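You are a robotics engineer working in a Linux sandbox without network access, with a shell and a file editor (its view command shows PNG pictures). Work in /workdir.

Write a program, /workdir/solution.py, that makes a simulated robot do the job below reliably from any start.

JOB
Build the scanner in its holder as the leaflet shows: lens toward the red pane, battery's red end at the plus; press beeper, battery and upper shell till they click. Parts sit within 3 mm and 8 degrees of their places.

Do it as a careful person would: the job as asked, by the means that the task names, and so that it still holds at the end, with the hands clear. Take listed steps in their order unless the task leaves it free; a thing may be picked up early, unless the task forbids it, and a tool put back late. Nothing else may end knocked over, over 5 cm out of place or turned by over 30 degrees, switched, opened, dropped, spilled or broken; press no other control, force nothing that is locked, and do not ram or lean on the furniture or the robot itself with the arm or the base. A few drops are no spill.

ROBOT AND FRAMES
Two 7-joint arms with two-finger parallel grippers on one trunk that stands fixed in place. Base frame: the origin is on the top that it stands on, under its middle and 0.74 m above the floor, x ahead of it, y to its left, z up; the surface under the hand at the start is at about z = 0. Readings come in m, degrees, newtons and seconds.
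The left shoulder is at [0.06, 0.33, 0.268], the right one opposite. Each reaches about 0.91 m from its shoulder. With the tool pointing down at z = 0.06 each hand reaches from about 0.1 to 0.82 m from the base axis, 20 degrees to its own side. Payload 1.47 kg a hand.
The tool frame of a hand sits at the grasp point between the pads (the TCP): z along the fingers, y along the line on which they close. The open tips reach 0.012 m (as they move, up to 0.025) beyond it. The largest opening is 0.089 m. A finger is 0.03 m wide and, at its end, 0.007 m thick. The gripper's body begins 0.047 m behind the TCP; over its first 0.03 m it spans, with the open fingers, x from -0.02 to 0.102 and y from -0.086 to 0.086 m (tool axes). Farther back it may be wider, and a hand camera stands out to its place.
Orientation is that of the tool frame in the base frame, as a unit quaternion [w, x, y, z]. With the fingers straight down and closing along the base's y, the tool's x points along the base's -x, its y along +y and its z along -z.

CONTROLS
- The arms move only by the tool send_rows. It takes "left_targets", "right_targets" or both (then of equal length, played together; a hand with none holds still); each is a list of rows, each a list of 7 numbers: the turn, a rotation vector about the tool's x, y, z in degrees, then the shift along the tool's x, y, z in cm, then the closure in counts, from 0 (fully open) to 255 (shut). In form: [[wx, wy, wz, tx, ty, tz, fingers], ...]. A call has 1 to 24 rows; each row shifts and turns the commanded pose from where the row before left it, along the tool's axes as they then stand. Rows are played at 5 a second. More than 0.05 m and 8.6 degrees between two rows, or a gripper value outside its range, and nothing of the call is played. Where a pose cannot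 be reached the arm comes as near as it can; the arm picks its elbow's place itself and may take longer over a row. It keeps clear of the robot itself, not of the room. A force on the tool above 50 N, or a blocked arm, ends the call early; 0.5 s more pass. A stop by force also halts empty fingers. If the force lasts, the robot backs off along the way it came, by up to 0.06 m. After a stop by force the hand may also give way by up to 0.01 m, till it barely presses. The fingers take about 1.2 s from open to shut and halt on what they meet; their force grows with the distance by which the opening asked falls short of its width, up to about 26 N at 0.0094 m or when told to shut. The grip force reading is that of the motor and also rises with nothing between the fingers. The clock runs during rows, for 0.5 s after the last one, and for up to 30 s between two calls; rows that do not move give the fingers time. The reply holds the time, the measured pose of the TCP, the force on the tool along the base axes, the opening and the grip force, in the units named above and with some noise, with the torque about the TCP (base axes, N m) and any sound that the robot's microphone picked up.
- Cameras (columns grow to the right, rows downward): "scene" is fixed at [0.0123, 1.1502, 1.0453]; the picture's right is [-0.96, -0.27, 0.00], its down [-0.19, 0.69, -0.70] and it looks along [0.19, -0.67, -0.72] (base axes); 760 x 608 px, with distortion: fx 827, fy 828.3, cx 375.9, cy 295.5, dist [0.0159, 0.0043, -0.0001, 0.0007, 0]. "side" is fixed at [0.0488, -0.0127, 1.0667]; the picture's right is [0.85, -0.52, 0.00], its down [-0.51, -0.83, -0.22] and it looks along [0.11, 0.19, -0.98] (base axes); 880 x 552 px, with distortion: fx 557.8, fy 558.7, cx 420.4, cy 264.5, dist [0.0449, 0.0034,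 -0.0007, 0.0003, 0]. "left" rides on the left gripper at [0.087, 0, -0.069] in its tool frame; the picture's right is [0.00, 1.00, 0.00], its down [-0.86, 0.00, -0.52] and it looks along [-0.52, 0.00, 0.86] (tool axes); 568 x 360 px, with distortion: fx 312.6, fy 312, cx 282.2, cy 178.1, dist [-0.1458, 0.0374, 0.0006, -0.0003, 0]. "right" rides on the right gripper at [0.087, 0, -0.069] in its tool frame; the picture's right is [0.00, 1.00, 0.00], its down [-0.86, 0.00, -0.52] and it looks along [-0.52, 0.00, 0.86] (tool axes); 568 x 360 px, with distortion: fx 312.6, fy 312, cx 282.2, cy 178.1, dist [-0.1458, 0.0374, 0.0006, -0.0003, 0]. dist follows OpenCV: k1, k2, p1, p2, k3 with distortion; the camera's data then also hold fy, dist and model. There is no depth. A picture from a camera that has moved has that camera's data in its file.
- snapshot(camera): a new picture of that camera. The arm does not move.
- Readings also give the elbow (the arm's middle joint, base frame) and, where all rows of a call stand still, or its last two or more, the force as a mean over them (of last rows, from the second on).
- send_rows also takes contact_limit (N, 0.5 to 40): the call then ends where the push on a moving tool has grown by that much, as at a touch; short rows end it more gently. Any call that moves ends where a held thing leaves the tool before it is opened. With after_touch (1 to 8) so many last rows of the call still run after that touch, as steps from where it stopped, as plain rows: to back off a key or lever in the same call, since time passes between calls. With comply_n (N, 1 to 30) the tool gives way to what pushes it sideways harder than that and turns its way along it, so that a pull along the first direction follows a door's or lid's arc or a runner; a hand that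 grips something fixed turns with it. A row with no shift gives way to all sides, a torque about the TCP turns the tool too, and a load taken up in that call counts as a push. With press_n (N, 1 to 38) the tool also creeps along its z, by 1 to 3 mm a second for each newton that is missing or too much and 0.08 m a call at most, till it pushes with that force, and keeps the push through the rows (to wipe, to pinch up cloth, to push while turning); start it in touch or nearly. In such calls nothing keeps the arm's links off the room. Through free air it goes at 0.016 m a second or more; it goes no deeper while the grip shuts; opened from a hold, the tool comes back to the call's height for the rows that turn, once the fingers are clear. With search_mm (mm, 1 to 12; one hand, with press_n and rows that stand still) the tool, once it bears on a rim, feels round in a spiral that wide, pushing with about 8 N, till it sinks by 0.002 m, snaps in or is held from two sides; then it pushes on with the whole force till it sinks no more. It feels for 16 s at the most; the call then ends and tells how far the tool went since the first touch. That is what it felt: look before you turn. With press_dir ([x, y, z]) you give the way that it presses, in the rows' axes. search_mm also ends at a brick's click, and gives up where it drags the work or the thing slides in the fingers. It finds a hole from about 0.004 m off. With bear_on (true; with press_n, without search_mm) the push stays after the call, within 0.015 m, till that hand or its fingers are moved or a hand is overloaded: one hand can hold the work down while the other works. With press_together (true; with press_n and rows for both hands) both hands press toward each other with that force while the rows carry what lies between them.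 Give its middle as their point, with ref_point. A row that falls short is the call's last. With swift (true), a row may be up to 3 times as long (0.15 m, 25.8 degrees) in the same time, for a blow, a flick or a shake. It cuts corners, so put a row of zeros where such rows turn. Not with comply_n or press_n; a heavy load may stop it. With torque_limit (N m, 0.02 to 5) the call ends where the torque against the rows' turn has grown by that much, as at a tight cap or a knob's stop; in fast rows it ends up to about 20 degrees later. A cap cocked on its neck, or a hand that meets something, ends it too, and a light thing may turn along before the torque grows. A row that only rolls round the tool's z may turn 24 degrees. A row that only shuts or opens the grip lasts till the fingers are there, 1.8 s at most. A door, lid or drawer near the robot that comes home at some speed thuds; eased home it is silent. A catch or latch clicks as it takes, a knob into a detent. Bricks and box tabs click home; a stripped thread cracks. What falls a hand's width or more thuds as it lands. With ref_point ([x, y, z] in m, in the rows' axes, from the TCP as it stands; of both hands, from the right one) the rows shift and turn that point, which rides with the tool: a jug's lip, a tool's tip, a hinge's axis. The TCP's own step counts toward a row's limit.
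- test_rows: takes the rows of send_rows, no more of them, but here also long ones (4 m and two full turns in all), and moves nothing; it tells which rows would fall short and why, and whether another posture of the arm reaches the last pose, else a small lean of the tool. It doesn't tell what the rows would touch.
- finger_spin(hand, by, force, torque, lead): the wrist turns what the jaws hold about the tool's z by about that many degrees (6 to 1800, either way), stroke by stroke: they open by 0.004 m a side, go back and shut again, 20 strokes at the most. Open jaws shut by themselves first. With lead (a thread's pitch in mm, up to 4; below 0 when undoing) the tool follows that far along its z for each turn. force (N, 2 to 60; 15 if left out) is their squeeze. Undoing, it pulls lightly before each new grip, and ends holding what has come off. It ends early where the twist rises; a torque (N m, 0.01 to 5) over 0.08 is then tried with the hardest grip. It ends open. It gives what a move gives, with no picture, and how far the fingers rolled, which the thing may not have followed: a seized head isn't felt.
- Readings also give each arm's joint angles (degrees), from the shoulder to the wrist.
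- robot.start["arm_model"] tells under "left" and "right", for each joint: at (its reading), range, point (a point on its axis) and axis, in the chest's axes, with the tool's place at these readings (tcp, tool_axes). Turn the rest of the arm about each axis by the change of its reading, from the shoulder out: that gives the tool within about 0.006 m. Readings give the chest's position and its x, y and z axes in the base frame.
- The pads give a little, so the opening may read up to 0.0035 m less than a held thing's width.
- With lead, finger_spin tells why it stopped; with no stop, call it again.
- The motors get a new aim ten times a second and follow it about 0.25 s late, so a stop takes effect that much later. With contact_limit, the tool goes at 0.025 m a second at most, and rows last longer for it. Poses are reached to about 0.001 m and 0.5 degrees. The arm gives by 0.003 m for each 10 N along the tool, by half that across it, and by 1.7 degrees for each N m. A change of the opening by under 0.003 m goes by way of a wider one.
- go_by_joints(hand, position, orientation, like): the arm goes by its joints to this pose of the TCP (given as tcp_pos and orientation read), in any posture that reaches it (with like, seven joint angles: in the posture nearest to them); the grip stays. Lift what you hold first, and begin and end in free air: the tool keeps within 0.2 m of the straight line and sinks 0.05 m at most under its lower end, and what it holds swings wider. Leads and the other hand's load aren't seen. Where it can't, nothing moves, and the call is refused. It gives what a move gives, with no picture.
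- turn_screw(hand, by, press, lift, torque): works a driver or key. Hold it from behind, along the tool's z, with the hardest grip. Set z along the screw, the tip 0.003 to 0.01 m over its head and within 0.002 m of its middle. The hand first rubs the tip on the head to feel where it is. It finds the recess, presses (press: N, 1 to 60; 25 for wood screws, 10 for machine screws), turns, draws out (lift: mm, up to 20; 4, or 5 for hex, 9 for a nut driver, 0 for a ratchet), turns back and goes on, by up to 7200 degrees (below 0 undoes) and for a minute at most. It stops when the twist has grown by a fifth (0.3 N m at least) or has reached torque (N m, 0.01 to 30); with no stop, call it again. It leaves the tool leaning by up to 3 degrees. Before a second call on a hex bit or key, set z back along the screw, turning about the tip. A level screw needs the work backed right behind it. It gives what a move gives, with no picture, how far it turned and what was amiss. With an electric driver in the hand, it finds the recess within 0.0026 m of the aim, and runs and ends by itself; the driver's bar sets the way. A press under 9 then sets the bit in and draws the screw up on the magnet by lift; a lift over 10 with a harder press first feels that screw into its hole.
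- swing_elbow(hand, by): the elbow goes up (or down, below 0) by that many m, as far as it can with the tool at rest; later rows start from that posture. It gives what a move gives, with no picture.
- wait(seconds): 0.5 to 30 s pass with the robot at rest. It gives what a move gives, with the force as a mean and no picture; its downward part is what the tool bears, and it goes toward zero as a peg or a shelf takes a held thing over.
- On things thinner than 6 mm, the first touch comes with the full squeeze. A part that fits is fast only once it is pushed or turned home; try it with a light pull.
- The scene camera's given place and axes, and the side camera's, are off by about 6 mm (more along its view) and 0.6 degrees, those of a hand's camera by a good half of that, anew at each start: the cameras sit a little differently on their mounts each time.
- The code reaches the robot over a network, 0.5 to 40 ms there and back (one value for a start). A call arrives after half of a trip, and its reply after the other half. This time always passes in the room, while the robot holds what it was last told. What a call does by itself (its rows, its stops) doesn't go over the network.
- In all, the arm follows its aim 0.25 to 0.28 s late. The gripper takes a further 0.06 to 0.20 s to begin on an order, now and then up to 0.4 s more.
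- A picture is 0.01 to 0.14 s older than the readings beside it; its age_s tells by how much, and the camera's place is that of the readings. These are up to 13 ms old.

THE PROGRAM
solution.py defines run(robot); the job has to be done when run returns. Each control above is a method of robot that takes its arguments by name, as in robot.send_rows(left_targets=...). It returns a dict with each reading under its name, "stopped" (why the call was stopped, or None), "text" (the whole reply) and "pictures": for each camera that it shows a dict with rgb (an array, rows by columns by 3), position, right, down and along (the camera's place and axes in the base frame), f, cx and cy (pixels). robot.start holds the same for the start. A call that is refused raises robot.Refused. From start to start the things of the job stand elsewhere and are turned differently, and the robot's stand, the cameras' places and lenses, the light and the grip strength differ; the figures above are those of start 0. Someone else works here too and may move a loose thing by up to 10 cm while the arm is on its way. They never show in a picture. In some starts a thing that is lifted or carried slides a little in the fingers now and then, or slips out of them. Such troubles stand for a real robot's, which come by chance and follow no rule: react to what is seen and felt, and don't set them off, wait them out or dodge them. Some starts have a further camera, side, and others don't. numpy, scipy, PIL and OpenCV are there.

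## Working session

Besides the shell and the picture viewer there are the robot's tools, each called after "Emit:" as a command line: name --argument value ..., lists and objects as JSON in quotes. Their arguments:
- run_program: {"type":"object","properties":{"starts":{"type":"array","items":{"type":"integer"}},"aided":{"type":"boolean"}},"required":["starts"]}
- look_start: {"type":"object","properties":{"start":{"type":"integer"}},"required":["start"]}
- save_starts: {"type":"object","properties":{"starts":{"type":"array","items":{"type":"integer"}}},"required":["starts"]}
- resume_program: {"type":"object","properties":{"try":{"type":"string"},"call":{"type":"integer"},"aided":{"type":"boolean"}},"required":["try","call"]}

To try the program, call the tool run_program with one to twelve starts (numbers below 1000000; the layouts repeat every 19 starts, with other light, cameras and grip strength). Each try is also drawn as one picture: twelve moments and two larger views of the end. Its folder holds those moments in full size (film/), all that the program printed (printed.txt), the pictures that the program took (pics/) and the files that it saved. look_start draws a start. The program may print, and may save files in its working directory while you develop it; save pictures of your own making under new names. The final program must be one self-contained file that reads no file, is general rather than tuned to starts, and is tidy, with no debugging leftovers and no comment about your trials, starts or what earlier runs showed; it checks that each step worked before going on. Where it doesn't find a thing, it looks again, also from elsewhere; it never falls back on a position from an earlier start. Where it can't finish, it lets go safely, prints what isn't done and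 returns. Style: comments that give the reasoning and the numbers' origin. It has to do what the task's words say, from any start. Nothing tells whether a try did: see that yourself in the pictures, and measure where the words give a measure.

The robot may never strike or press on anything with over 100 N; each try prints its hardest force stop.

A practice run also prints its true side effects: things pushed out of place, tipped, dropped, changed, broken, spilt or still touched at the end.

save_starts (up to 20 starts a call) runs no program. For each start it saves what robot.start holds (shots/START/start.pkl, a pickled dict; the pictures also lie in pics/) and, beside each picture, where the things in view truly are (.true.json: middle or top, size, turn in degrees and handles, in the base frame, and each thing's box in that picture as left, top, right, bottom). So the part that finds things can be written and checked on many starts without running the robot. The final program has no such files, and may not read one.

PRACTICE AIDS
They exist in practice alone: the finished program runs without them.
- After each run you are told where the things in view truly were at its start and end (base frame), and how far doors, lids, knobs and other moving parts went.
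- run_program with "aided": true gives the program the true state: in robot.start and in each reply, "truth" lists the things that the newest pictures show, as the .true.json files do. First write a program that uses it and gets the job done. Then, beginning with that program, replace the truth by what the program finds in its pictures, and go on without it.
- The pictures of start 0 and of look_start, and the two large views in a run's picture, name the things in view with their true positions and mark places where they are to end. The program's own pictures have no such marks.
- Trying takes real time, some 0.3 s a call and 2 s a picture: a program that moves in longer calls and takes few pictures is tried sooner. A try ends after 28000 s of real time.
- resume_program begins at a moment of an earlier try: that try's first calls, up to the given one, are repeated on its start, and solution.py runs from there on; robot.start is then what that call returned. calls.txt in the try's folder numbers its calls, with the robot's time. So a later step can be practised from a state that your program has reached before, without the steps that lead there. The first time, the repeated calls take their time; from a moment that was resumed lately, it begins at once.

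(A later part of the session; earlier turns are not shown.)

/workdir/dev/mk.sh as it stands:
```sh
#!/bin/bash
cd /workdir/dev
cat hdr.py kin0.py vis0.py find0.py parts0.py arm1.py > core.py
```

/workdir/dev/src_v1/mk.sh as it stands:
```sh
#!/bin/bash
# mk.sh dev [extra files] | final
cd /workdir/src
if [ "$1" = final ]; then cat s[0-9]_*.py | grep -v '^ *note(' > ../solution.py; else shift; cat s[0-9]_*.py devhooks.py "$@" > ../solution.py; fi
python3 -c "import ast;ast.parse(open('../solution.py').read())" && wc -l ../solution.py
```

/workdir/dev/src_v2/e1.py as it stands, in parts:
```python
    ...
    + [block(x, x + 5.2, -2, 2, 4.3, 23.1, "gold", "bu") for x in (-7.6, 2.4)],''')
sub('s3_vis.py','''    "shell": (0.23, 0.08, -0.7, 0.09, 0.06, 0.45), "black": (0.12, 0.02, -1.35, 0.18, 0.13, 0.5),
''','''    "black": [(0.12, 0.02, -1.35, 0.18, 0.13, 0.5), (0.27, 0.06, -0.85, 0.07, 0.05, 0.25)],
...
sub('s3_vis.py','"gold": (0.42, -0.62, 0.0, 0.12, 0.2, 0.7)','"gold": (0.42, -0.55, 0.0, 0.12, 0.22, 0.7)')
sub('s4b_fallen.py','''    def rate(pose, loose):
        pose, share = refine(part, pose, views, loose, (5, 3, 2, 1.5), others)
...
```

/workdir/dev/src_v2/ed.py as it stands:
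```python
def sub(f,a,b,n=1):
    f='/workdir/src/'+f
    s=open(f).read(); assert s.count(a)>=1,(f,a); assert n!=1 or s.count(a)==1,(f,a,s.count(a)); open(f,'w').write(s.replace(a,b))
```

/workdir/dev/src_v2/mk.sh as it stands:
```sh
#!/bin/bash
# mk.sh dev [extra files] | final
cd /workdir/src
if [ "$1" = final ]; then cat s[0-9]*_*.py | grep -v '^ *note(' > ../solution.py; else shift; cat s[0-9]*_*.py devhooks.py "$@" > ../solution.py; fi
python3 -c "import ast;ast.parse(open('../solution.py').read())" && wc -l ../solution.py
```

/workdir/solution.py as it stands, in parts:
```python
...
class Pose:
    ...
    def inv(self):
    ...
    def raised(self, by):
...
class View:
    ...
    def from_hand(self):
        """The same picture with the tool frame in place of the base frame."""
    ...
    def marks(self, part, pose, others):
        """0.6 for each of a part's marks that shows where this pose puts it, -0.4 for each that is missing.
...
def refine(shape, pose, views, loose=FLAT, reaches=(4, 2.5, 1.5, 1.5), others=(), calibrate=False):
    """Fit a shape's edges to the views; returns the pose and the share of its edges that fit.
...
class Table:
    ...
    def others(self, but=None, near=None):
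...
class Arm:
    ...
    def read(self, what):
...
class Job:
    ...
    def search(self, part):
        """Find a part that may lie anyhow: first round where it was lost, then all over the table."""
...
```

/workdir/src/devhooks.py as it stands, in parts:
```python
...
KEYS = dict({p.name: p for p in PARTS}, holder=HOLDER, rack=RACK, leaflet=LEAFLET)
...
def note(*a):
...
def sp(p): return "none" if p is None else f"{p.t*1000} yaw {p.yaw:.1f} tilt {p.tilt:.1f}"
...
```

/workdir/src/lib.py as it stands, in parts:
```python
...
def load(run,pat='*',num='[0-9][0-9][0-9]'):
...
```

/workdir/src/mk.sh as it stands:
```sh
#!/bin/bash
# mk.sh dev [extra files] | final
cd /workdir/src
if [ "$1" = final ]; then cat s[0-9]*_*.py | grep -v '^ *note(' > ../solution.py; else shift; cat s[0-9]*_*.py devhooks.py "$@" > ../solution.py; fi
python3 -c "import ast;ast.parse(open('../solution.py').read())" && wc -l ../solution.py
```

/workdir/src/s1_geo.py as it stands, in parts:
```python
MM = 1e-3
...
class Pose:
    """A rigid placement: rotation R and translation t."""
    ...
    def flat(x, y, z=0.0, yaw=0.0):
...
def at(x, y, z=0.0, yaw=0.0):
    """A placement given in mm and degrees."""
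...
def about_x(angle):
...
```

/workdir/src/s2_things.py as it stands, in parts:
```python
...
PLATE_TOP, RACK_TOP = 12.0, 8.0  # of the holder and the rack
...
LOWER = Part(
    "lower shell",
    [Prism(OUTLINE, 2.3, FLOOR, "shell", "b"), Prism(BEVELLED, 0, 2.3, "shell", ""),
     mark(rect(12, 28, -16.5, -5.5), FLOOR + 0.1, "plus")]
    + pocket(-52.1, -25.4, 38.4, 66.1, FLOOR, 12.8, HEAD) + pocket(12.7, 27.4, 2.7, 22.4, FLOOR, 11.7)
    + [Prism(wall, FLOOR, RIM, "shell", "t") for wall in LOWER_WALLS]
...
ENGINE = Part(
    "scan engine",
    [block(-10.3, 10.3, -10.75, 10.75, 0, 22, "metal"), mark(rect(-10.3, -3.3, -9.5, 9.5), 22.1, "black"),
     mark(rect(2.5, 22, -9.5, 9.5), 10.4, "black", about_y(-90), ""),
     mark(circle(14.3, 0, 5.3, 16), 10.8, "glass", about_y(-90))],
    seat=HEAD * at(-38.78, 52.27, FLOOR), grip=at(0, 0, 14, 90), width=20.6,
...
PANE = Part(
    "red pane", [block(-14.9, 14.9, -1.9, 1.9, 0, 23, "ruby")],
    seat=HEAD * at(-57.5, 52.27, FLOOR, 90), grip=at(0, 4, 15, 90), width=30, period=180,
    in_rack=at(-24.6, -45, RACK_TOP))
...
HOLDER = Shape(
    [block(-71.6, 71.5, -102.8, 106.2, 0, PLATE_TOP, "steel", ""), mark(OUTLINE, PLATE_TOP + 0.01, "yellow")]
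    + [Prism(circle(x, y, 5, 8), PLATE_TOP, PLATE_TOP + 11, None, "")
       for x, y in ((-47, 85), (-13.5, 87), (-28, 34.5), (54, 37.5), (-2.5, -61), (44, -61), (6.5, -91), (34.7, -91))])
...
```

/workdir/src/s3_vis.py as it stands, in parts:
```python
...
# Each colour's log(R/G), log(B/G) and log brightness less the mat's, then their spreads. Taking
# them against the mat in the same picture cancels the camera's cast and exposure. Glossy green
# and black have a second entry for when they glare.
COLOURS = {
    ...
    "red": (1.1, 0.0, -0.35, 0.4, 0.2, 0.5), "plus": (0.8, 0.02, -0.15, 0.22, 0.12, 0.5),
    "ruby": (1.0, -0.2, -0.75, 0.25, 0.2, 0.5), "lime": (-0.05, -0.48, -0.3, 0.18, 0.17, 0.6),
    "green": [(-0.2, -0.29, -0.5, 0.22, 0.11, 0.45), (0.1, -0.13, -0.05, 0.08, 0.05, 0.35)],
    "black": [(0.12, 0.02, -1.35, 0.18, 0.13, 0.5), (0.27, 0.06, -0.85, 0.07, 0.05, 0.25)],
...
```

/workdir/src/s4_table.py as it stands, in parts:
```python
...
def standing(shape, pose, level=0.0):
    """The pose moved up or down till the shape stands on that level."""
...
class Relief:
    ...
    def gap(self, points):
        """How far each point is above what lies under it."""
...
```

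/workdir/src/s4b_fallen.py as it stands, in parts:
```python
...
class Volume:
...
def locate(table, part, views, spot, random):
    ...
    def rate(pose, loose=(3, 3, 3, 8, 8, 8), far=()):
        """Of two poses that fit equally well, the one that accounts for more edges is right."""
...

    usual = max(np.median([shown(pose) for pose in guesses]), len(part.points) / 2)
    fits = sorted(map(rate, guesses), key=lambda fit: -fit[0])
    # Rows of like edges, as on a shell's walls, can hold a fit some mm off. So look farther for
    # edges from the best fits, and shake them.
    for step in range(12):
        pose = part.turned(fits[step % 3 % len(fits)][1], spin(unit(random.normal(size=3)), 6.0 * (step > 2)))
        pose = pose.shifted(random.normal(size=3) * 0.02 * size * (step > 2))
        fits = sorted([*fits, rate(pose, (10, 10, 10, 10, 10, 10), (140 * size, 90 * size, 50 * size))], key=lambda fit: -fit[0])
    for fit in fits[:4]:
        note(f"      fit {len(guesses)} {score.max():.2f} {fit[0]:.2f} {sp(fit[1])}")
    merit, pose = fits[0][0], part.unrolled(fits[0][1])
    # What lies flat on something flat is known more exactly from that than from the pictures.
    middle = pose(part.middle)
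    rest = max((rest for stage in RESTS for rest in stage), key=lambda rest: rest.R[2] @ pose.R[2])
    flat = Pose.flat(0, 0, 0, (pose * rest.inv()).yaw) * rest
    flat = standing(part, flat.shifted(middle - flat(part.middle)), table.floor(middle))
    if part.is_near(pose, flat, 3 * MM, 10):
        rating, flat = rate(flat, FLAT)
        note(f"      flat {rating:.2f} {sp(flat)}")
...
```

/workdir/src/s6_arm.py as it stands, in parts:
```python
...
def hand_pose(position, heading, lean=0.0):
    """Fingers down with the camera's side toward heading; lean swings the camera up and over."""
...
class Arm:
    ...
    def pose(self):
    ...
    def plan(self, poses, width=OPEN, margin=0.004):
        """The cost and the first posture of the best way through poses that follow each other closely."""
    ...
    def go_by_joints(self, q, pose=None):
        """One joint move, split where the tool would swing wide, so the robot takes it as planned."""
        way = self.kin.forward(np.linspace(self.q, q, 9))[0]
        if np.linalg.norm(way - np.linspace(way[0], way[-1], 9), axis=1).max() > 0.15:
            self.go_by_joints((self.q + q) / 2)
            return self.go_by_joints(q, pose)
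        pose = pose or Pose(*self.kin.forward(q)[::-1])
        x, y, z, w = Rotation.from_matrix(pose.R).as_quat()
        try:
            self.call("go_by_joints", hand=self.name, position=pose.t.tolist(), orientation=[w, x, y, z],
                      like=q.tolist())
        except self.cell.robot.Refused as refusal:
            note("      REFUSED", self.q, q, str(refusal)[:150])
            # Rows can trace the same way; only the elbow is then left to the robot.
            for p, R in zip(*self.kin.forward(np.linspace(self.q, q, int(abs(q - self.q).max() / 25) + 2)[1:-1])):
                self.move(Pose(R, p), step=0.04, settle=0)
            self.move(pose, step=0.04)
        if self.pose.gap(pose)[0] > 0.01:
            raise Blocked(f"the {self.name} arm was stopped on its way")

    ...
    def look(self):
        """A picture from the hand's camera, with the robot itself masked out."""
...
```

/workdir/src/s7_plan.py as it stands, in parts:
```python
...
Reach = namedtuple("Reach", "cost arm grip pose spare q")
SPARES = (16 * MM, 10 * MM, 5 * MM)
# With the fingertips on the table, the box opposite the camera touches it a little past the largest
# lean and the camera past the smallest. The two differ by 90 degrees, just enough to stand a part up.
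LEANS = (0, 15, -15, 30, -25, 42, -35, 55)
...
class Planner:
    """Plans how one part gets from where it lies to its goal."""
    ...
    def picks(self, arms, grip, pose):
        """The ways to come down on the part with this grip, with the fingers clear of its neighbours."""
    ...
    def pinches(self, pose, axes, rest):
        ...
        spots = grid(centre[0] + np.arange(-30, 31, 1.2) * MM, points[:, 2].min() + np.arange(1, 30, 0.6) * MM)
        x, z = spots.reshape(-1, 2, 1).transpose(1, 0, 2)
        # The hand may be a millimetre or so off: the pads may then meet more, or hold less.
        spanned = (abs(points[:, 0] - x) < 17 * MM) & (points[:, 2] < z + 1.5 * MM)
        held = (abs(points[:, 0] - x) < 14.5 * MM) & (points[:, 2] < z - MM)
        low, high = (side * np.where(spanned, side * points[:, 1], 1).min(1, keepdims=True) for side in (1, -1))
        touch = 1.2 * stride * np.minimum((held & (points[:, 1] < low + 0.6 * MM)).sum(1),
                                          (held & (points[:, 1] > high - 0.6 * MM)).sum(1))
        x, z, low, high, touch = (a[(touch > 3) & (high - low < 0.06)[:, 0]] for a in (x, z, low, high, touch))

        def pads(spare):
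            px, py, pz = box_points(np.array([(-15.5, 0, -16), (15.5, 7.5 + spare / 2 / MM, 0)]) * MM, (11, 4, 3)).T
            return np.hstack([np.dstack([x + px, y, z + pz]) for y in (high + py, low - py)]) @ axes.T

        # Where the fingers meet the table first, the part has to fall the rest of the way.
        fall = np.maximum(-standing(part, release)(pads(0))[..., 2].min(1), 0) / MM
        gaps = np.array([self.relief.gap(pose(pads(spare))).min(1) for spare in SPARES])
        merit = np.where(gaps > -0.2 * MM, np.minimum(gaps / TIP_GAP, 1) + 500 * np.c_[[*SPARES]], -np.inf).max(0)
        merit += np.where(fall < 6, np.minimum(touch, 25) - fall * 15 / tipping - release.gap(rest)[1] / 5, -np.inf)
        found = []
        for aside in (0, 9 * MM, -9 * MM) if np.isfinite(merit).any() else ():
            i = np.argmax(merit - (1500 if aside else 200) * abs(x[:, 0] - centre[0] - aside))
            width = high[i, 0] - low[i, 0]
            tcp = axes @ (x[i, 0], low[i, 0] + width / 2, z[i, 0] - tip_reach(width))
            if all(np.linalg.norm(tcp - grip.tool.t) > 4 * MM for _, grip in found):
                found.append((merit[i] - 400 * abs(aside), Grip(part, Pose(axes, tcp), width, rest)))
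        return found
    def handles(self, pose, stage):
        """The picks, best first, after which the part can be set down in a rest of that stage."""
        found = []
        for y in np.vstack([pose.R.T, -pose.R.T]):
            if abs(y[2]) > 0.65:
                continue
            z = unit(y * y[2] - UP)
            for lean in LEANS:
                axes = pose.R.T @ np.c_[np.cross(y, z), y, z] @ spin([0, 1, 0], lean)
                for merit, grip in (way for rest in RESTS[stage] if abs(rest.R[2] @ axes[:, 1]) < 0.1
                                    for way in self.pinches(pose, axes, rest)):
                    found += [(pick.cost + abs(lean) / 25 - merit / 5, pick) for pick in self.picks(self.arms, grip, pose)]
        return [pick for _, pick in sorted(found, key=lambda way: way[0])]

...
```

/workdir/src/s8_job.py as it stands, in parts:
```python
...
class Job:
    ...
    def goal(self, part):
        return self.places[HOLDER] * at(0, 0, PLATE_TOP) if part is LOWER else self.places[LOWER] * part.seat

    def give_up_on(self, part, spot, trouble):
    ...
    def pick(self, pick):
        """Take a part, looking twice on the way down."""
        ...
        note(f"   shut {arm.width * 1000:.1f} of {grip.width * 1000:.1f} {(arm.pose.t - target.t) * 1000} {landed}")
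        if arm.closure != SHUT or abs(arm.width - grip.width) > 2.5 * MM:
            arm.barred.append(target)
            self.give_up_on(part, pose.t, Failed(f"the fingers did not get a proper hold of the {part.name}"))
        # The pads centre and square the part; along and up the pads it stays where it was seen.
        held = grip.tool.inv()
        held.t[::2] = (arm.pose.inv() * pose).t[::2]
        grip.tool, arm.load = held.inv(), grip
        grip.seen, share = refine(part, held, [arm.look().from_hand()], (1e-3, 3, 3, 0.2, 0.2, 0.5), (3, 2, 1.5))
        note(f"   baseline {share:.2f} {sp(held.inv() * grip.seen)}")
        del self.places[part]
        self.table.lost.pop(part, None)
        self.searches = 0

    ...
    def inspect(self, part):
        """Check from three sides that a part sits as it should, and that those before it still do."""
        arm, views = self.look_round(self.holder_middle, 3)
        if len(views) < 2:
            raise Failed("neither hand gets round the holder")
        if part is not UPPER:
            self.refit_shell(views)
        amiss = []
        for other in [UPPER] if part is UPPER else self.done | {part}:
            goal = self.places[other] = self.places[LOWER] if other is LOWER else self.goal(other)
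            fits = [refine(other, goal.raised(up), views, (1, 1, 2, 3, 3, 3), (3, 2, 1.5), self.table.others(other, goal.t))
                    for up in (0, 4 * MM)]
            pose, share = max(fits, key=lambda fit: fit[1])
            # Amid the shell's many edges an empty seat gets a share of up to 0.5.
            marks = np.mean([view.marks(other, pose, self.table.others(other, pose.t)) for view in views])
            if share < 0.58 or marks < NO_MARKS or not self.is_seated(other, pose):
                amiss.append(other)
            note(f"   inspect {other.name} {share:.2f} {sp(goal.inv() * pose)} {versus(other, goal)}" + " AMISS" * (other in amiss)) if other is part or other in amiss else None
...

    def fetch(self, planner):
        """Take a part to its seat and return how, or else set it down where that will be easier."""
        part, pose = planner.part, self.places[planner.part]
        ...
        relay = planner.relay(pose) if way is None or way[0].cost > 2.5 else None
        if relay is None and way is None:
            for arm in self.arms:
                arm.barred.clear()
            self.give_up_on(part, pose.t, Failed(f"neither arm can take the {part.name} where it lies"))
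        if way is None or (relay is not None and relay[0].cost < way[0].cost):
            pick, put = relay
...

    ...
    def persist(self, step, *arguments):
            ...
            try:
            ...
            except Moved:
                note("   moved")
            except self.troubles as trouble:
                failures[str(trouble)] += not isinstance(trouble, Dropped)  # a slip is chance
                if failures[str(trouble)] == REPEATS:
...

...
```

```bash
cd /workdir/src; cp -r /workdir/src /workdir/dev/src_v3; cat t33.py lib.py t1.py; cat /workdir/lg.py
```

```text
from lib import *
import lib,re
cases=[]
for f in sorted(glob.glob('/workdir/runs/0[3-9]*/log.txt')):
    pics=[];run=f.split('/')[-2];seen=Counter()
    if run<'032': continue
    for l in open(f):
        if l.startswith('      pic'): pics.append(int(l.split()[1]))
        m=re.match(r'   search (.*) at \[(.*?)\] views (\d) (\S+) .*<err \[(.*)\] yaw (\S+) tilt (\d+)',l)
        if m and max(abs(float(x)) for x in m[5].split())<35:
            key=(m[1],m[7]);seen[key]+=1
            if seen[key]<=4: cases.append((run,m[1],pics[-int(m[3]):],np.array([float(x) for x in m[2].split()])*MM,float(m[4])))
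sel=sys.argv[1];verbose=len(sys.argv)>2
if not verbose: lib.note=lambda *a:None
def loadn(run,nums):
    return [v for n in nums for v in load(run,'*',f'{n:03d}')]
for i,(run,name,nums,spot,old) in enumerate(cases):
    if not eval(sel): continue
    part=next(p for p in PARTS if name==p.name);views=loadn(run,nums);d=views[-1].d;TRUTH.update(d['truth'])
    T=Table();T.places.update({KEYS[n]:Pose(*p) for n,p in d['places'].items() if KEYS[n] is not part});T.mat=d.get('mat',np.array([(-.09,-.63),(.73,.73)]))
    for v in views: v.expect(T.others())
    t0=time.time();m,pose=locate(T,part,views,spot,np.random.default_rng(i));t=TRUTH[NAMES[part]]
    e=np.linalg.norm(pose(part.middle)-t['centre'])*1000;dt=abs(pose.tilt-t['tilt'])
    if part in (PANE,LENS): dt=min(dt,abs(180-pose.tilt-t['tilt']))
    if part is BATTERY: dt=0
    dy=abs((pose.yaw-t['yaw']+part.period/2)%part.period-part.period/2) if t['tilt']<30 and part is not BEEPER else 0
    print(i,run[:3]+run[9:],name[-7:],nums[0],f'{old:.2f}>{m:.2f} e{e:.1f} t{dt:.0f} y{dy:.0f} {time.time()-t0:.0f}s','BAD' if e>2.5 or dt>5 or dy>5 else '',flush=True)
import sys,glob,pickle,os,time
for f in sorted(glob.glob('/workdir/src/s[0-9]*_*.py')): exec(compile(open(f).read(),f,'exec'))
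exec(compile(open('/workdir/src/devhooks.py').read(),'devhooks','exec'))
np.set_printoptions(suppress=True,precision=2,linewidth=170)
sys.path.append('/workdir');from mont import mont
def load(run,pat='*',num='[0-9][0-9][0-9]'):
    out=[]
    for f in sorted(glob.glob(f'/workdir/runs/{run}/{pat}_{num}.pkl'),key=lambda f:f[-7:]):
        d=pickle.load(open(f,'rb'));h=list(d['pictures'])[0];m=Mount();m.fix=Pose(*d['fix']);v=View(d['pictures'][h],m)
        v.free=np.unpackbits(d['free'])[:v.free.size].reshape(v.free.shape)>0;v.name=os.path.basename(f)[:-4];v.arm=h;v.d=d
        w,x,y,z=d['reading'][h+'_orientation'];v.hand=Pose(Rotation.from_quat([x,y,z,w]).as_matrix(),d['reading'][h+'_tcp_pos']);v.width=d['reading'][h+'_width'];out.append(v)
    return out
def tpose(t): return Pose.flat(*t['centre'][:2],t['centre'][2]-t['size'][2]/2,t['yaw'])
def draw(items,view,scale=2,g=0.6,crop=None,others=()):
    im=cv2.resize((255*(view.rgb[...,::-1]/255.)**g).astype(np.uint8),None,fx=scale,fy=scale,interpolation=cv2.INTER_CUBIC);U=[]
    for shape,pose in items:
        keep=shape.visible(pose,view,others);uv=(view.project(pose(shape.points[keep]))+.5)*scale-.5;U.append(uv)
        for u in uv: cv2.circle(im,(int(u[0]*16),int(u[1]*16)),10,(255,0,255),-1,cv2.LINE_AA,4)
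    if crop:
        U=np.vstack(U);c=(U.min(0)+U.max(0))/2 if len(U) else np.array([284,180])*scale
        im=cv2.getRectSubPix(im,(int(crop[0]*scale),int(crop[1]*scale)),(int(c[0])+.5,int(c[1])+.5))
    return im
SH={'lower scanner shell':LOWER,'upper scanner shell':UPPER,'scan engine':ENGINE,'green circuit board':BOARD,'black beeper':BEEPER,'white trigger switch':SWITCH,'orange trigger':TRIGGER,'small parts rack':RACK,'leaflet':LEAFLET,'red scanner pane':PANE,'green lamp lens':LENS,'charging contact plate':CONTACT,'blue battery':BATTERY}
NAME={v:k for k,v in SH.items()}
from lib import *
import lib
class R:
    Refused=KeyError
    def __init__(s,n): s.start=pickle.load(open(f'/workdir/shots/{n}/start.pkl','rb'))
lib.note=lambda *a:None
only='L' in sys.argv
for run in [a for a in sys.argv[1:] if a!='L']:
    V=(load(run,'survey') or load(run,'start'));fix={v.arm:v.mount.fix for v in V};k=8 if int(run[:3])>33 else 6;tr=V[k-1].d['truth'];V=V[:k];[setattr(v,"free",ndimage.minimum_filter(v.free,21)) for v in V];TRUTH.clear();TRUTH.update(tr);t0=time.time();out=[]
    job=Job(R(int(run.split('start')[1])%19));_s=job.table.sight
    def rep(sh,m,p):
        t=TRUTH.get(NAMES.get(sh,'leaflet' if sh is LEAFLET else ''));bad=''
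        if t and p:
            tp=tpose(t)*(at(0,-96.5) if sh is LEAFLET else Pose());per=getattr(sh,'period',360)
            if np.linalg.norm((p.t-tp.t)[:2])>.015 or (per>30 and abs((p.yaw-tp.yaw+per/2)%per-per/2)>8): bad=f'XX({p.t[0]:.2f},{p.t[1]:.2f},{wrap(p.yaw-tp.yaw):.0f})'
            if sh is LEAFLET: bad+=f' {(p.t-tp.t)[:2]*1000} {wrap(p.yaw-tp.yaw):.1f}'
        out.append(f"{getattr(sh,'name','')[-6:]} {m:.2f}{bad}");return m,p
    job.table.sight=lambda f,v:rep(f.shape,*_s(f,v))
    job.table.sight_mat(V);out.append(str(np.round(job.table.mat.ravel()*1000)))
    job.places[LEAFLET]=rep(LEAFLET,*job.table.sight_leaflet(V))[1]
    if not only:
        job.places[HOLDER]=job.table.sight(Finder(HOLDER),V)[1]
        for v in V: v.mount.fix=fix[v.arm]
        job.take_stock(V)
    print(run,round(time.time()-t0,1),'s',' |'.join(out),flush=True)
import sys,glob,re
# compact digest of a run's log: lg.py 025 [025_start31 ...]
for a in sys.argv[1:]:
  for d in sorted(glob.glob(f'/workdir/runs/{a}*')):
    try: L=open(d+'/log.txt').read().split('\n')
    except OSError: continue
    print('##',d.split('/')[-1]);cur='';out=[];n=0
    def flush():
        if out or n>1: print(f'  {cur}: probes {n}',' | '.join(out))
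    for l in L:
        l=re.sub(' +',' ',l).strip()
        if l.startswith('====='): flush();cur=l[6:].split(' clock')[0];out=[];n=0
        elif l.startswith('probe'): n+=1
        elif l.startswith('hold '):
            m=re.match(r'hold (\S+) slide (\S+).* true \[(.*)\] tilt (\S+)',l)
            if m:
                t=[float(x) for x in m[3].split()]
                if abs(float(m[2]))>1.5 or float(m[1])<.6 or max(map(abs,t))>2.2 or (float(m[4])>2 and 'battery' not in cur): out.append(l.replace('width','w'))
            else:
                m=re.match(r'hold (\S+) slide (\S+)',l)
                if abs(float(m[2]))>1.5 or float(m[1])<.6: out.append(l)
        elif l.startswith('both') and '<err' in l:
            t=[float(x) for x in re.search(r'\[(.*)\]',l)[1].split()]
            if max(map(abs,t[:2]))>2: out.append(l)
        elif l.startswith('confirm'):
            if float(l.split()[1])<.55: out.append(l[:70])
        elif l.startswith('stock'):
            m=re.search(r' (\d\.\d\d) ',l)
            e=re.search(r'err \[(.*)\]',l)
            if float(m[1])<.95 or (e and max(abs(float(x)) for x in e[1].split()[:2])>8): out.append(l[:120])
        elif l.startswith('relay'): out.append('relay')
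        elif l.startswith('call'):
            if 'it sank and bears' in l or 'since the first touch' in l: pass
            elif 'heard: snap' not in l and 'left the tool' not in l or 'thud' in l: out.append(l[:150])
            elif 'left the tool' in l: out.append(l.split()[1]+' left')
        elif 'AMISS' in l: out.append(l[:140])
        elif l.startswith(('Trying','Stopped','Not','search','moved','BARRED','REFUSED','The sc','look','refit','fallen')): out.append(l[:130] if not l.startswith('REFUSED') else 'REFUSED')
    flush()
```

```bash
cd /workdir/src; (python3 t33.py "name in ('red pane','lamp lens','circuit board')" > /tmp/before.txt 2>&1 &) ; sleep 3; cat > /tmp/e.py <<'EOF'
from ed import sub
sub('s3_vis.py','''# them against the mat in the same picture cancels the camera's cast and exposure. Glossy green
# and black have a second entry for when they glare.''','''# them against the mat in the same picture cancels the camera's cast and exposure. Glossy things
# have a further entry for when they glare, and the pane one for when it lies flat and is lit fully.''')
sub('s3_vis.py','''    "ruby": (1.0, -0.2, -0.75, 0.25, 0.2, 0.5), "lime": (-0.05, -0.48, -0.3, 0.18, 0.17, 0.6),
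    "green": [(-0.2, -0.29, -0.5, 0.22, 0.11, 0.45), (0.1, -0.13, -0.05, 0.08, 0.05, 0.35)],''','''    "ruby": [(1.0, -0.2, -0.75, 0.25, 0.2, 0.5), (0.75, 0.06, -0.05, 0.25, 0.08, 0.35),
             (1.8, -0.03, -0.7, 0.4, 0.12, 0.45)],
    "lime": (-0.1, -0.48, -0.2, 0.18, 0.17, 0.6),
    "green": [(-0.3, -0.33, -0.5, 0.28, 0.13, 0.45), (0.1, -0.13, -0.05, 0.08, 0.05, 0.35)],''')
sub('s4b_fallen.py','''        fits = sorted([*fits, rate(pose, (10, 10, 10, 10, 10, 10), (140 * size, 90 * size, 50 * size))], key=lambda fit: -fit[0])
    for fit in fits[:4]:
        note(f"      fit {len(guesses)} {score.max():.2f} {fit[0]:.2f} {sp(fit[1])}")
''','''        fits.append(rate(pose, (10, 10, 10, 10, 10, 10), (140 * size, 90 * size, 50 * size)))
        fits.sort(key=lambda fit: -fit[0])
    note("\\n".join(f"      fit {len(guesses)} {score.max():.2f} {fit[0]:.2f} {sp(fit[1])}" for fit in fits[:2]))
''')
EOF
python3 - < /tmp/e.py && python3 t33.py "name in ('red pane','lamp lens','circuit board')" > /tmp/after.txt 2>&1; sleep 5; paste /tmp/before.txt <(cut -d' ' -f4- /tmp/after.txt)
```

```text
13 03541 t board 89 1.03>1.01 e1.6 t1 y0 10s 	board 89 1.03>1.04 e1.6 t1 y0 10s 
14 03541 t board 93 0.97>0.97 e1.8 t1 y0 10s 	board 93 0.97>1.01 e1.8 t1 y0 11s 
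15 03541 t board 128 1.04>1.06 e1.5 t1 y0 8s 	board 128 1.04>1.08 e1.5 t0 y0 8s 
16 03541 t board 164 1.01>1.00 e1.6 t0 y0 10s 	board 164 1.01>1.10 e1.6 t1 y0 9s 
17 03541 t board 209 0.93>0.94 e1.2 t0 y0 8s 	board 209 0.93>1.02 e1.2 t0 y0 9s 
18 03541 t board 213 0.90>0.91 e1.2 t0 y0 11s 	board 213 0.90>1.03 e1.2 t0 y0 11s 
19 03541 t board 251 1.08>1.09 e1.4 t0 y0 8s 	board 251 1.08>1.19 e1.4 t0 y0 7s 
20 03541 t board 263 1.25>1.25 e0.5 t0 y0 8s 	board 263 1.25>1.62 e0.5 t0 y0 8s 
30 03741 t board 107 1.72>1.54 e0.4 t1 y0 13s 	board 107 1.72>1.60 e0.4 t1 y0 12s 
31 03741 t board 120 1.40>1.43 e1.0 t0 y0 9s 	board 120 1.40>1.46 e1.0 t0 y0 9s 
39 03851 ed pane 182 1.06>1.03 e1.2 t0 y0 6s 	pane 182 1.06>1.44 e1.2 t0 y0 7s 
40 03851 ed pane 192 0.86>0.92 e1.3 t0 y0 7s 	pane 192 0.86>1.33 e1.3 t0 y0 13s 
41 03851 ed pane 196 0.98>0.97 e1.1 t0 y0 7s 	pane 196 0.98>1.38 e1.1 t0 y0 8s 
42 03851 ed pane 222 0.95>0.98 e1.2 t0 y0 6s 	pane 222 0.95>1.39 e1.2 t0 y0 8s 
45 03852 ed pane 74 1.26>1.26 e0.5 t0 y0 5s 	pane 74 1.26>1.69 e0.5 t0 y0 5s 
46 03852 ed pane 88 1.31>1.31 e1.0 t0 y0 8s 	pane 88 1.31>1.68 e1.0 t0 y0 6s 
47 03852 mp lens 111 1.27>1.29 e0.7 t0 y0 7s 	lens 111 1.27>1.34 e0.7 t0 y0 6s 
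48 03852 mp lens 127 1.45>1.45 e0.3 t0 y0 7s 	lens 127 1.45>1.49 e0.3 t0 y0 6s 
49 03852 t board 150 1.19>1.20 e1.0 t0 y0 9s 	board 150 1.19>1.72 e1.0 t0 y0 8s 
```

```bash
cd /workdir/src; cat > /tmp/e.py <<'EOF'
from ed import sub
sub('s7_plan.py','''        x, z, low, high, touch = (a[(touch > 3) & (high - low < 0.06)[:, 0]] for a in (x, z, low, high, touch))''','''        x, z, low, high, touch = (a[(touch > 3) & (high - low < WIDEST)[:, 0]] for a in (x, z, low, high, touch))''')
sub('s7_plan.py','''SPARES = (16 * MM, 10 * MM, 5 * MM)
''','''SPARES = (16 * MM, 10 * MM, 5 * MM)
WIDEST = 67 * MM  # that is taken between the pads: the battery by its ends
''')
sub('s7_plan.py','''np.minimum(touch, 25) - fall * 15 / tipping - release.gap(rest)[1] / 5, -np.inf)''','''np.minimum(touch, 25) - 15 * (fall + release.gap(rest)[1]) / tipping, -np.inf)''')
sub('s8_job.py','''        return self.places[HOLDER] * at(0, 0, PLATE_TOP) if part is LOWER else self.places[LOWER] * part.seat
''','''        nest = self.places[HOLDER] * at(0, 0, PLATE_TOP)
        return nest if part is LOWER else (self.places[LOWER] if LOWER in self.done else nest) * part.seat
''')
sub('s8_job.py','''    def fetch(self, planner):
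''','''    def way_to_clear(self, part):
        """A (pick, put) that takes the nearest loose neighbour away from a part that is hemmed in, or None."""
        spot = self.places[part](part.middle)
        gaps = {other: np.linalg.norm(self.places[other](other.points) - spot, axis=1).min()
                for other in self.missing if other is not part and other in self.places}
        relays = (Planner(self.cell, other, self.goal(other)).relay(self.places[other])
                  for other in sorted(gaps, key=gaps.get) if gaps[other] < 0.04 + part.size.max() / 2)
        return next(filter(None, relays), None)

    def fetch(self, planner):
''')
sub('s8_job.py','''        if relay is None and way is None:
            for arm in self.arms:
''','''        if relay is None and way is None:
            relay = self.way_to_clear(part)
        if relay is None and way is None:
            for arm in self.arms:
''')
EOF
python3 - < /tmp/e.py && ./mk.sh dev; cat t32.py; grep -n "search red pane" /workdir/runs/038_start51/log.txt | cut -c1-200; ls /workdir/runs | tail -30 | tr '\n' ' '
```

```text
2227 ../solution.py
from lib import *
import lib,json
lib.note=lambda *a:None
class R:
    Refused=KeyError
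    def __init__(s,n): s.start=pickle.load(open(f'/workdir/shots/{n}/start.pkl','rb'))
HY={0:250,6:250,16:250,18:250,3:-50,9:-50,11:0}
def truth(n):
    T={}
    for f in glob.glob(f'/workdir/shots/{n}/pics/*.true.json'):
        d=json.load(open(f));d=d if isinstance(d,list) else d.get('things',d)
        for t in d: T[t['name']]=t
    return T
def scene(n,part):
    job=Job(R(n));T=truth(n)
    for a in job.arms: a.rest=a.plan([hand_pose((0.26,0.53*a.side,0.25),45*a.side)])[1]
    P=job.places
    for k,t in T.items():
        if k in SH: P[SH[k]]=tpose(t)*(at(0,-96.5) if k=='leaflet' else Pose());
    for s in list(P):
        if s in SH.values(): P[s]=Pose.flat(*P[s].t[:2],0,P[s].yaw)
    for p in PARTS:
        if p.in_rack: P[p]=P[RACK]*p.in_rack
    hy=HY.get(n,50);P[HOLDER]=at(306,hy,0,-90);far=0.675 if n in(5,10,11,15) else 0.73
    job.table.mat=np.array([(far-.815,hy/1000-.68),(far,hy/1000+.68)])
    for p in PARTS[:PARTS.index(part)]: P[p]=job.goal(p);job.done.add(p)
    return job
def scatter(job,part,rng):
    a=job.places.pop(part).t;b=job.goal(part).t;rel=Relief(job.table.others(part),0)
    while True:
        xy=a+(b-a)*rng.random()+rng.normal(size=3)*.05
        rests=[r for st in RESTS for r in st];area=np.array([part.size.prod()/(part.size@abs(r.R[2])) for r in rests])**2
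        rest=rests[rng.choice(6,p=area/area.sum())]
        if part is BOARD: rest=[Pose(),Pose(),about_y(150),about_x(180),about_x(108)][rng.integers(5)]
        pose=Pose.flat(0,0,0,rng.uniform(0,360))*rest;pose=pose.shifted(xy-pose(part.middle))
        pose=standing(part,pose,job.table.floor(xy))
        if rel.gap(pose(part.points)).min()>-.0003 and job.table.distance(pose(part.points)).min()>0.002 and job.table.inset(xy)>.05: return part.unrolled(pose)
if __name__=='__main__':
    ims=[];tot=Counter();bad=Counter()
    for seed in range(int(sys.argv[1]),int(sys.argv[2])):
        rng=np.random.default_rng(seed);n=seed%19;part=PARTS[1:10][seed%9]
        job=scene(n,part);pose=job.places[part]=scatter(job,part,rng);t0=time.time()
        pl=Planner(job.cell,part,job.goal(part));poses=[pose]+[part.turned(pose,about_x(180).R)]*(part in(PANE,LENS))
        ok=any(pl.direct(p) or pl.relay(p) for p in poses);tot[part.name]+=1
        if not ok:
            bad[part.name]+=1;m=pose(part.middle)
            near=sorted((np.linalg.norm(q(s.points)[:,None,:2]-pose(part.corners)[:,:2],axis=2).min(),getattr(s,'name',{HOLDER:'holder',RACK:'rack',LEAFLET:'leaflet'}.get(s,'fixed'))) for s,q in job.table.others(part) if s is not HOLDER)
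            print(seed,n,part.name,np.round(m*1000),f'yaw {pose.yaw:.0f} tilt {pose.tilt:.0f} {time.time()-t0:.0f}s',[(k,round(d*1000)) for d,k in near[:2]],flush=True)
    print(tot,bad)
413:   search red pane at [429.5 -19.5   3.5] views 4 1.06 [435.4   -4.63   1.9 ] yaw 87.9 tilt 90.0 <err [-0.09 -1.21 -0.1 ] yaw -0.1 tilt 90>
429:   search red pane at [433.  -12.5   3.5] views 4 0.86 [412.36  -3.86   1.9 ] yaw -92.0 tilt 90.0 <err [-0.15 -1.26 -0.1 ] yaw -0.0 tilt 90>
439:   search red pane at [429.5   8.5   3.5] views 4 0.98 [411.96  -3.54   1.9 ] yaw 87.7 tilt 90.0 <err [-0.55 -0.99 -0.1 ] yaw -0.3 tilt 90>
462:   search red pane at [296.5  26.   21. ] views 4 0.49 [288.75  22.7   15.8 ] yaw 91.2 tilt 67.8 <err [-124.6    25.79   18.14] yaw 3.2 tilt 90>
472:   search red pane at [ 188.  -103.5   17.5] views 4 0.53 [ 172.15 -122.89   14.27] yaw -23.5 tilt 86.4 <err [-247.36 -109.32   12.99] yaw 68.5 tilt 90>
490:   search red pane at [433.  -16.    3.5] views 4 0.95 [435.05  -4.48   1.9 ] yaw -91.9 tilt 90.0 <err [-0.45 -1.11 -0.1 ] yaw 0.1 tilt 90>
499:   search red pane at [429.5   8.5   3.5] views 4 0.93 [411.71  -3.37   1.9 ] yaw 88.0 tilt 90.0 <err [-0.8  -0.78 -0.1 ] yaw -0.0 tilt 90>
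507:   search red pane at [422.5   1.5  24.5] views 4 1.08 [412.11  -3.5    1.9 ] yaw -92.9 tilt 90.0 <err [-0.41 -1.09 -0.1 ] yaw -0.9 tilt 90>
530:   search red pane at [296.5  26.   21. ] views 4 0.53 [308.59  23.43  28.29] yaw 91.6 tilt 121.7 <err [-125.19   26.21   20.23] yaw 3.6 tilt 90>
540:   search red pane at [ 188.  -103.5   17.5] views 4 0.52 [ 168.31 -111.01   15.69] yaw -117.9 tilt 91.7 <err [-245.56 -113.44   13.34] yaw -25.9 tilt 90>
550:   search red pane at [   9.5 -285.5    3.5] views 2 0.33 [  18.46 -298.65   43.61] yaw -0.9 tilt 92.4 <err [-394.16 -294.01   41.14] yaw -88.9 tilt 90>
567:   search red pane at [429.5   8.5   3.5] views 4 0.90 [412.35  -3.31   1.9 ] yaw 87.4 tilt 90.0 <err [-0.16 -0.84 -0.1 ] yaw -0.6 tilt 90>
575:   search red pane at [433.  -12.5   3.5] views 4 1.00 [412.24  -3.5    1.9 ] yaw 87.4 tilt 90.0 <err [-0.27 -1.02 -0.1 ] yaw -0.6 tilt 90>
583:   search red pane at [415.5  -9.   17.5] views 4 1.05 [435.03  -4.5    1.9 ] yaw -91.7 tilt 90.0 <err [-0.47 -1.16 -0.1 ] yaw 0.3 tilt 90>
606:   search red pane at [296.5  26.   21. ] views 4 0.50 [306.86  31.53  36.43] yaw -19.1 tilt 123.0 <err [-125.54   29.8    28.16] yaw 72.9 tilt 90>
616:   search red pane at [ 188.  -103.5   17.5] views 4 0.50 [ 171.95 -122.63   13.72] yaw -23.2 tilt 85.7 <err [-247.57 -109.08   12.57] yaw 68.8 tilt 90>
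624:   search red pane at [  23.5 -226.     3.5] views 2 0.37 [  18.87 -251.11   34.68] yaw -156.4 tilt 148.8 <err [-403.41 -253.81   22.84] yaw -64.4 tilt 90>
641:   search red pane at [429.5   8.5   3.5] views 4 1.01 [412.06  -3.48   1.9 ] yaw 87.7 tilt 90.0 <err [-0.45 -0.94 -0.1 ] yaw -0.3 tilt 90>
650:   search red pane at [429.5 -16.    3.5] views 4 1.04 [411.91  -3.28   1.9 ] yaw -92.7 tilt 90.0 <err [-0.61 -0.82 -0.1 ] yaw -0.7 tilt 90>
658:   search red pane at [415.5  -5.5  17.5] views 4 1.09 [435.18  -4.47   1.9 ] yaw 87.6 tilt 90.0 <err [-0.31 -0.98 -0.1 ] yaw -0.4 tilt 90>
681:   search red pane at [296.5  26.   21. ] views 4 0.49 [291.56  24.39  27.53] yaw 60.8 tilt 88.4 <err [-121.41   30.6    25.86] yaw -27.2 tilt 90>
691:   search red pane at [ 191.5 -107.    17.5] views 4 0.51 [ 168.3  -111.22   15.86] yaw 62.3 tilt 93.5 <err [-245.59 -113.66   13.16] yaw -25.7 tilt 90>
708:   search red pane at [433.  -16.    3.5] views 4 1.05 [435.22  -4.59   1.9 ] yaw -92.8 tilt 90.0 <err [-0.26 -1.04 -0.1 ] yaw -0.8 tilt 90>
718:   search red pane at [429.5   8.5   3.5] views 4 0.99 [412.06  -3.53   1.9 ] yaw 87.2 tilt 90.0 <err [-0.45 -1.09 -0.1 ] yaw -0.8 tilt 90>
741:   search red pane at [300.  26.  21.] views 4 0.50 [313.28  28.18  25.46] yaw 143.0 tilt 82.7 <err [-121.99   29.47   24.92] yaw 55.0 tilt 90>
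751:   search red pane at [ 188.  -103.5   17.5] views 4 0.52 [ 171.13 -121.91   12.93] yaw -24.0 tilt 84.1 <err [-248.4  -108.38   12.11] yaw 68.0 tilt 90>
758:   search red pane at [  -1.  -292.5    3.5] views 2 0.47 [  10.12 -284.93   36.86] yaw -151.4 tilt 126.0 <err [-404.59 -282.38   28.09] yaw -59.4 tilt 90>
765:   search red pane at [-39.5  54.    3.5] views 2 0.34 [-26.37  25.24  26.8 ] yaw -171.4 tilt 89.9 <err [-444.33   38.02   24.82] yaw -79.4 tilt 90>
027_start19 028_start33 029_start33 030_start33 031_start19 031_start20 032_start29 032_start31 032_start36 032_start37 033_start38 033_start39 034_start38 034_start40 034_start41 034_start42 034_start43 034_start44 035_start41 035_start42 035_start45 035_start46 035_start47 035_start48 035_start49 035_start50 036_start41 037_start41 038_start51 038_start52 
```

```bash
cd /workdir/src; ls -d /workdir/runs/03[5-8]*; python3 t1.py 035_start41 036_start47 038_start51 038_start52 2>&1 | cut -c1-330
```

```text
/workdir/runs/035_start41
/workdir/runs/035_start42
/workdir/runs/035_start45
/workdir/runs/035_start46
/workdir/runs/035_start47
/workdir/runs/035_start48
/workdir/runs/035_start49
/workdir/runs/035_start50
/workdir/runs/036_start41
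/workdir/runs/037_start41
/workdir/runs/038_start51
/workdir/runs/038_start52
035_start41 27.4 s [ -85. -720.  725.  625.] | 0.94 [-0.27  1.65] 0.4 | 1.69 | shell 1.67 | shell 1.47 | 1.51 | shell 1.67 | shell 1.47 |rigger 1.57 | board 1.26 |switch 1.44 |engine 1.25 |beeper 1.50
Traceback (most recent call last):
  File "/workdir/src/t1.py", line 9, in <module>
    V=(load(run,'survey') or load(run,'start'));fix={v.arm:v.mount.fix for v in V};k=8 if int(run[:3])>33 else 6;tr=V[k-1].d['truth'];V=V[:k];[setattr(v,"free",ndimage.minimum_filter(v.free,21)) for v in V];TRUTH.clear();TRUTH.update(tr);t0=time.time();out=[]
                                                                                                                    ~^^^^^
IndexError: list index out of range
```

```bash
cd /workdir/src; cat > t35.py <<'EOF'
from lib import *
import lib
lib.note=lambda *a:None
class R:
    Refused=KeyError
    def __init__(s,n): s.start=pickle.load(open(f'/workdir/shots/{n}/start.pkl','rb'))
v=load('038_start51','*','222')[0];d=v.d
job=Job(R(51%19))
for a in job.arms: a.rest=a.plan([hand_pose((0.26,0.53*a.side,0.25),45*a.side)])[1]
job.places.update({KEYS[n]:Pose(*p) for n,p in d['places'].items()});job.table.mat=d['mat'];job.done|={LOWER,ENGINE}
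job.places[PANE]=standing(PANE,Pose.flat(.4354,-.0046,0,87.9)*about_x(90))
print(job.places[PANE](PANE.middle),{getattr(k,'name',''):np.round(p.t*1000) for k,p in job.places.items()})
pl=Planner(job.cell,PANE,job.goal(PANE));t=time.time();print(pl.relay(job.places[PANE]),time.time()-t)
r=job.way_to_clear(PANE);print(r and (r[0].grip.part.name,sp(r[1].pose)),time.time()-t)
if r:
    job.places[r[0].grip.part]=r[1].pose
    pl=Planner(job.cell,PANE,job.goal(PANE));r=pl.relay(job.places[PANE]);print(r and (r[0].cost,sp(r[0].pose*r[0].grip.tool),sp(r[1].pose)),time.time()-t)
EOF
python3 t35.py; python3 t1.py 038_start51 038_start52 035_start47 2>&1 | cut -c1-330
```

```text
[ 0.45 -0.01  0.  ] {'': array([474.,  67.,   0.]), 'lower shell': array([305.,  50.,  12.]), 'scan engine': array([365.,  74.,  17.]), 'lamp lens': array([180., -54.,   8.]), 'circuit board': array([ 365., -125.,    0.]), 'beeper': array([ 320., -307.,   -0.]), 'trigger switch': array([441., -28.,  -0.]), 'trigger': array([ 347., -180.,   -0.]), 'battery': array([ 158., -104.,    8.]), 'contact plate': array([221., -71.,   8.]), 'upper shell': array([216., 400.,  -0.]), 'red pane': array([435.,  -5.,   2.])}
None 7.472280740737915
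('trigger switch', '[350. -60.   0.] yaw 30.0 tilt 0.0') 18.15280556678772
(np.float64(0.49675495025899596), '[450.39  -5.15  26.7 ] yaw 0.0 tilt 180.0', '[350.  180.    1.9] yaw 180.0 tilt 90.0') 28.2329421043396
038_start51 17.4 s [ -85. -625.  725.  735.] | 0.93 [-0.88  3.23] -0.1 | 1.73 | shell 1.71 | shell 1.53 | 1.63 | shell 1.71 | shell 1.53 |rigger 1.62 | board 1.26 |switch 1.38XX(0.44,-0.02,169) |engine 1.16 |beeper 1.49
038_start52 18.7 s [ -90. -625.  725.  730.] | 0.93 [-1.84  6.07] -1.8 | 1.64 | shell 1.55 | shell 1.50 | 1.55 | shell 1.55 | shell 1.50 |rigger 1.54 | board 1.22 |switch 1.60 |engine 1.16 |beeper 1.37
035_start47 19.1 s [ -90. -725.  730.  630.] | 0.94 [-3.53  1.75] -0.4 | 1.71 | shell 1.50 | shell 1.50 | 1.67 | shell 1.50 | shell 1.50 |rigger 1.57 | board 1.28 |switch 1.49 |engine 1.25 |beeper 1.52
```

```bash
cd /workdir/src; sed -i 's/87.9)\*about_x(90)/87.9)*about_x(-90)/' t35.py; python3 t35.py | cut -c1-200
```

```text
[ 0.42 -0.    0.  ] {'': array([474.,  67.,   0.]), 'lower shell': array([305.,  50.,  12.]), 'scan engine': array([365.,  74.,  17.]), 'lamp lens': array([180., -54.,   8.]), 'circuit board': array([
None 7.1120524406433105
('trigger switch', '[350. -60.   0.] yaw 30.0 tilt 0.0') 16.93333077430725
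(np.float64(0.027686124506851234), '[430.   -4.4  25.5] yaw 0.0 tilt 180.0', '[350.  180.    1.9] yaw 30.0 tilt 90.0') 25.920267343521118
```

```bash
cd /workdir/src; cat > /workdir/lint.py <<'EOF'
import ast,builtins,re,sys
src=open('/workdir/solution.py').read();tree=ast.parse(src)
for i,l in enumerate(src.split('\n'),1):
    if len(l)>120: print('long',i,len(l),l.strip()[:70])
    if l!=l.rstrip(): print('trail',i)
top=set(dir(builtins))
for n in tree.body:
    for m in ([n] if not isinstance(n,(ast.Assign,)) else ast.walk(n)):
        if isinstance(m,(ast.FunctionDef,ast.ClassDef)): top.add(m.name)
        elif isinstance(m,(ast.Import,ast.ImportFrom)): top|={(a.asname or a.name) for a in m.names}
        elif isinstance(m,ast.Name) and isinstance(m.ctx,ast.Store): top.add(m.id)
def check(f):
    st={n.id for n in ast.walk(f) if isinstance(n,ast.Name) and isinstance(n.ctx,ast.Store)}
    ar={a.arg for n in ast.walk(f) if isinstance(n,ast.arguments) for a in n.args+n.kwonlyargs+[x for x in (n.vararg,n.kwarg) if x]}
    ex={n.name for n in ast.walk(f) if isinstance(n,(ast.ExceptHandler,ast.FunctionDef)) and n.name and n is not f}
    ld={n.id for n in ast.walk(f) if isinstance(n,ast.Name) and isinstance(n.ctx,ast.Load)}
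    if ld-st-ar-ex-top: print('undefined',f.name,ld-st-ar-ex-top)
    u=(st|ar|ex)-ld-{'_','self'}
    if u: print('unused',f.name,u)
for n in tree.body:
    if isinstance(n,ast.FunctionDef): check(n)
    elif isinstance(n,ast.ClassDef):
        for m in n.body:
            if isinstance(m,ast.FunctionDef):
                check(m)
                if not m.name.startswith('__') and not re.search(r'\.'+m.name+r'\b',src): print('method unused',n.name,m.name)
for name in top-set(dir(builtins)):
    if len(re.findall(r'\b'+name+r'\b',src))<2: print('global unused',name)
for a in set(re.findall(r'self\.(\w+)',src)):
    if len(re.findall(r'[. ]'+a+r'\b',src))<2: print('attr unused',a)
EOF
./mk.sh final; python3 /workdir/lint.py
```

```text
Traceback (most recent call last):
  File "<string>", line 1, in <module>
    import ast;ast.parse(open('../solution.py').read())
               ~~~~~~~~~^^^^^^^^^^^^^^^^^^^^^^^^^^^^^^^
IndentationError: expected an indented block after 'except' statement on line 2085
Traceback (most recent call last):
  File "/workdir/lint.py", line 2, in <module>
    src=open('/workdir/solution.py').read();tree=ast.parse(src)
                                                 ~~~~~~~~~^^^^^
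IndentationError: expected an indented block after 'except' statement on line 2085
```

```bash
cd /workdir/src; cat > /tmp/e.py <<'EOF'
from ed import sub
sub('s8_job.py','''                note("   moved")
''','''                note("   moved")
                continue  # no failure: it only takes a new plan
''')
EOF
python3 - < /tmp/e.py && ./mk.sh final; python3 /workdir/lint.py
```

```text
2130 ../solution.py
long 1607 123 found += [(pick.cost + abs(lean) / 25 - merit / 5, pick) for pick in s
long 2002 124 fits = [refine(other, goal.raised(up), views, (1, 1, 2, 3, 3, 3), (3, 
unused go_by_joints {'refusal'}
unused pick {'share'}
```

```bash
cd /workdir/src; cat > /tmp/e.py <<'EOF'
from ed import sub
sub('s7_plan.py','''                    found += [(pick.cost + abs(lean) / 25 - merit / 5, pick) for pick in self.picks(self.arms, grip, pose)]
''','''                    picks = self.picks(self.arms, grip, pose)
                    found += [(pick.cost + abs(lean) / 25 - merit / 5, pick) for pick in picks]
''')
sub('s8_job.py','''            fits = [refine(other, goal.raised(up), views, (1, 1, 2, 3, 3, 3), (3, 2, 1.5), self.table.others(other, goal.t))
                    for up in (0, 4 * MM)]
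''','''            around = self.table.others(other, goal.t)
            fits = [refine(other, goal.raised(up), views, (1, 1, 2, 3, 3, 3), (3, 2, 1.5), around) for up in (0, 4 * MM)]
''')
sub('s8_job.py','''            fits = [refine(other, goal.raised(up), views, (1, 1, 2, 3, 3, 3), (3, 2, 1.5), around) for up in (0, 4 * MM)]
''','''            fits = [refine(other, start, views, (1, 1, 2, 3, 3, 3), (3, 2, 1.5), around)
                    for start in (goal, goal.raised(4 * MM))]
''')
sub('s8_job.py','''view.marks(other, pose, self.table.others(other, pose.t)) for view in views])''','''view.marks(other, pose, around) for view in views])''')
sub('s6_arm.py','''        except self.cell.robot.Refused as refusal:
            note("      REFUSED", self.q, q, str(refusal)[:150])''','''        except self.cell.robot.Refused:
            note("      REFUSED", self.q, q, str(__import__("sys").exc_info()[1])[:150])''')
sub('s8_job.py','''        grip.seen, share = refine(part, held, [arm.look().from_hand()], (1e-3, 3, 3, 0.2, 0.2, 0.5), (3, 2, 1.5))
        note(f"   baseline {share:.2f} {sp(held.inv() * grip.seen)}")''','''        grip.seen = refine(part, held, [arm.look().from_hand()], (1e-3, 3, 3, 0.2, 0.2, 0.5), (3, 2, 1.5))[0]
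        note(f"   baseline {sp(held.inv() * grip.seen)}")''')
EOF
python3 - < /tmp/e.py && ./mk.sh final; python3 /workdir/lint.py; grep -n "note\|TRUTH\|versus" ../solution.py | head
```

```text
2132 ../solution.py
1776:                self.take_stock(views)  # what is noted of the others may be wrong or stale, and so hide it
```

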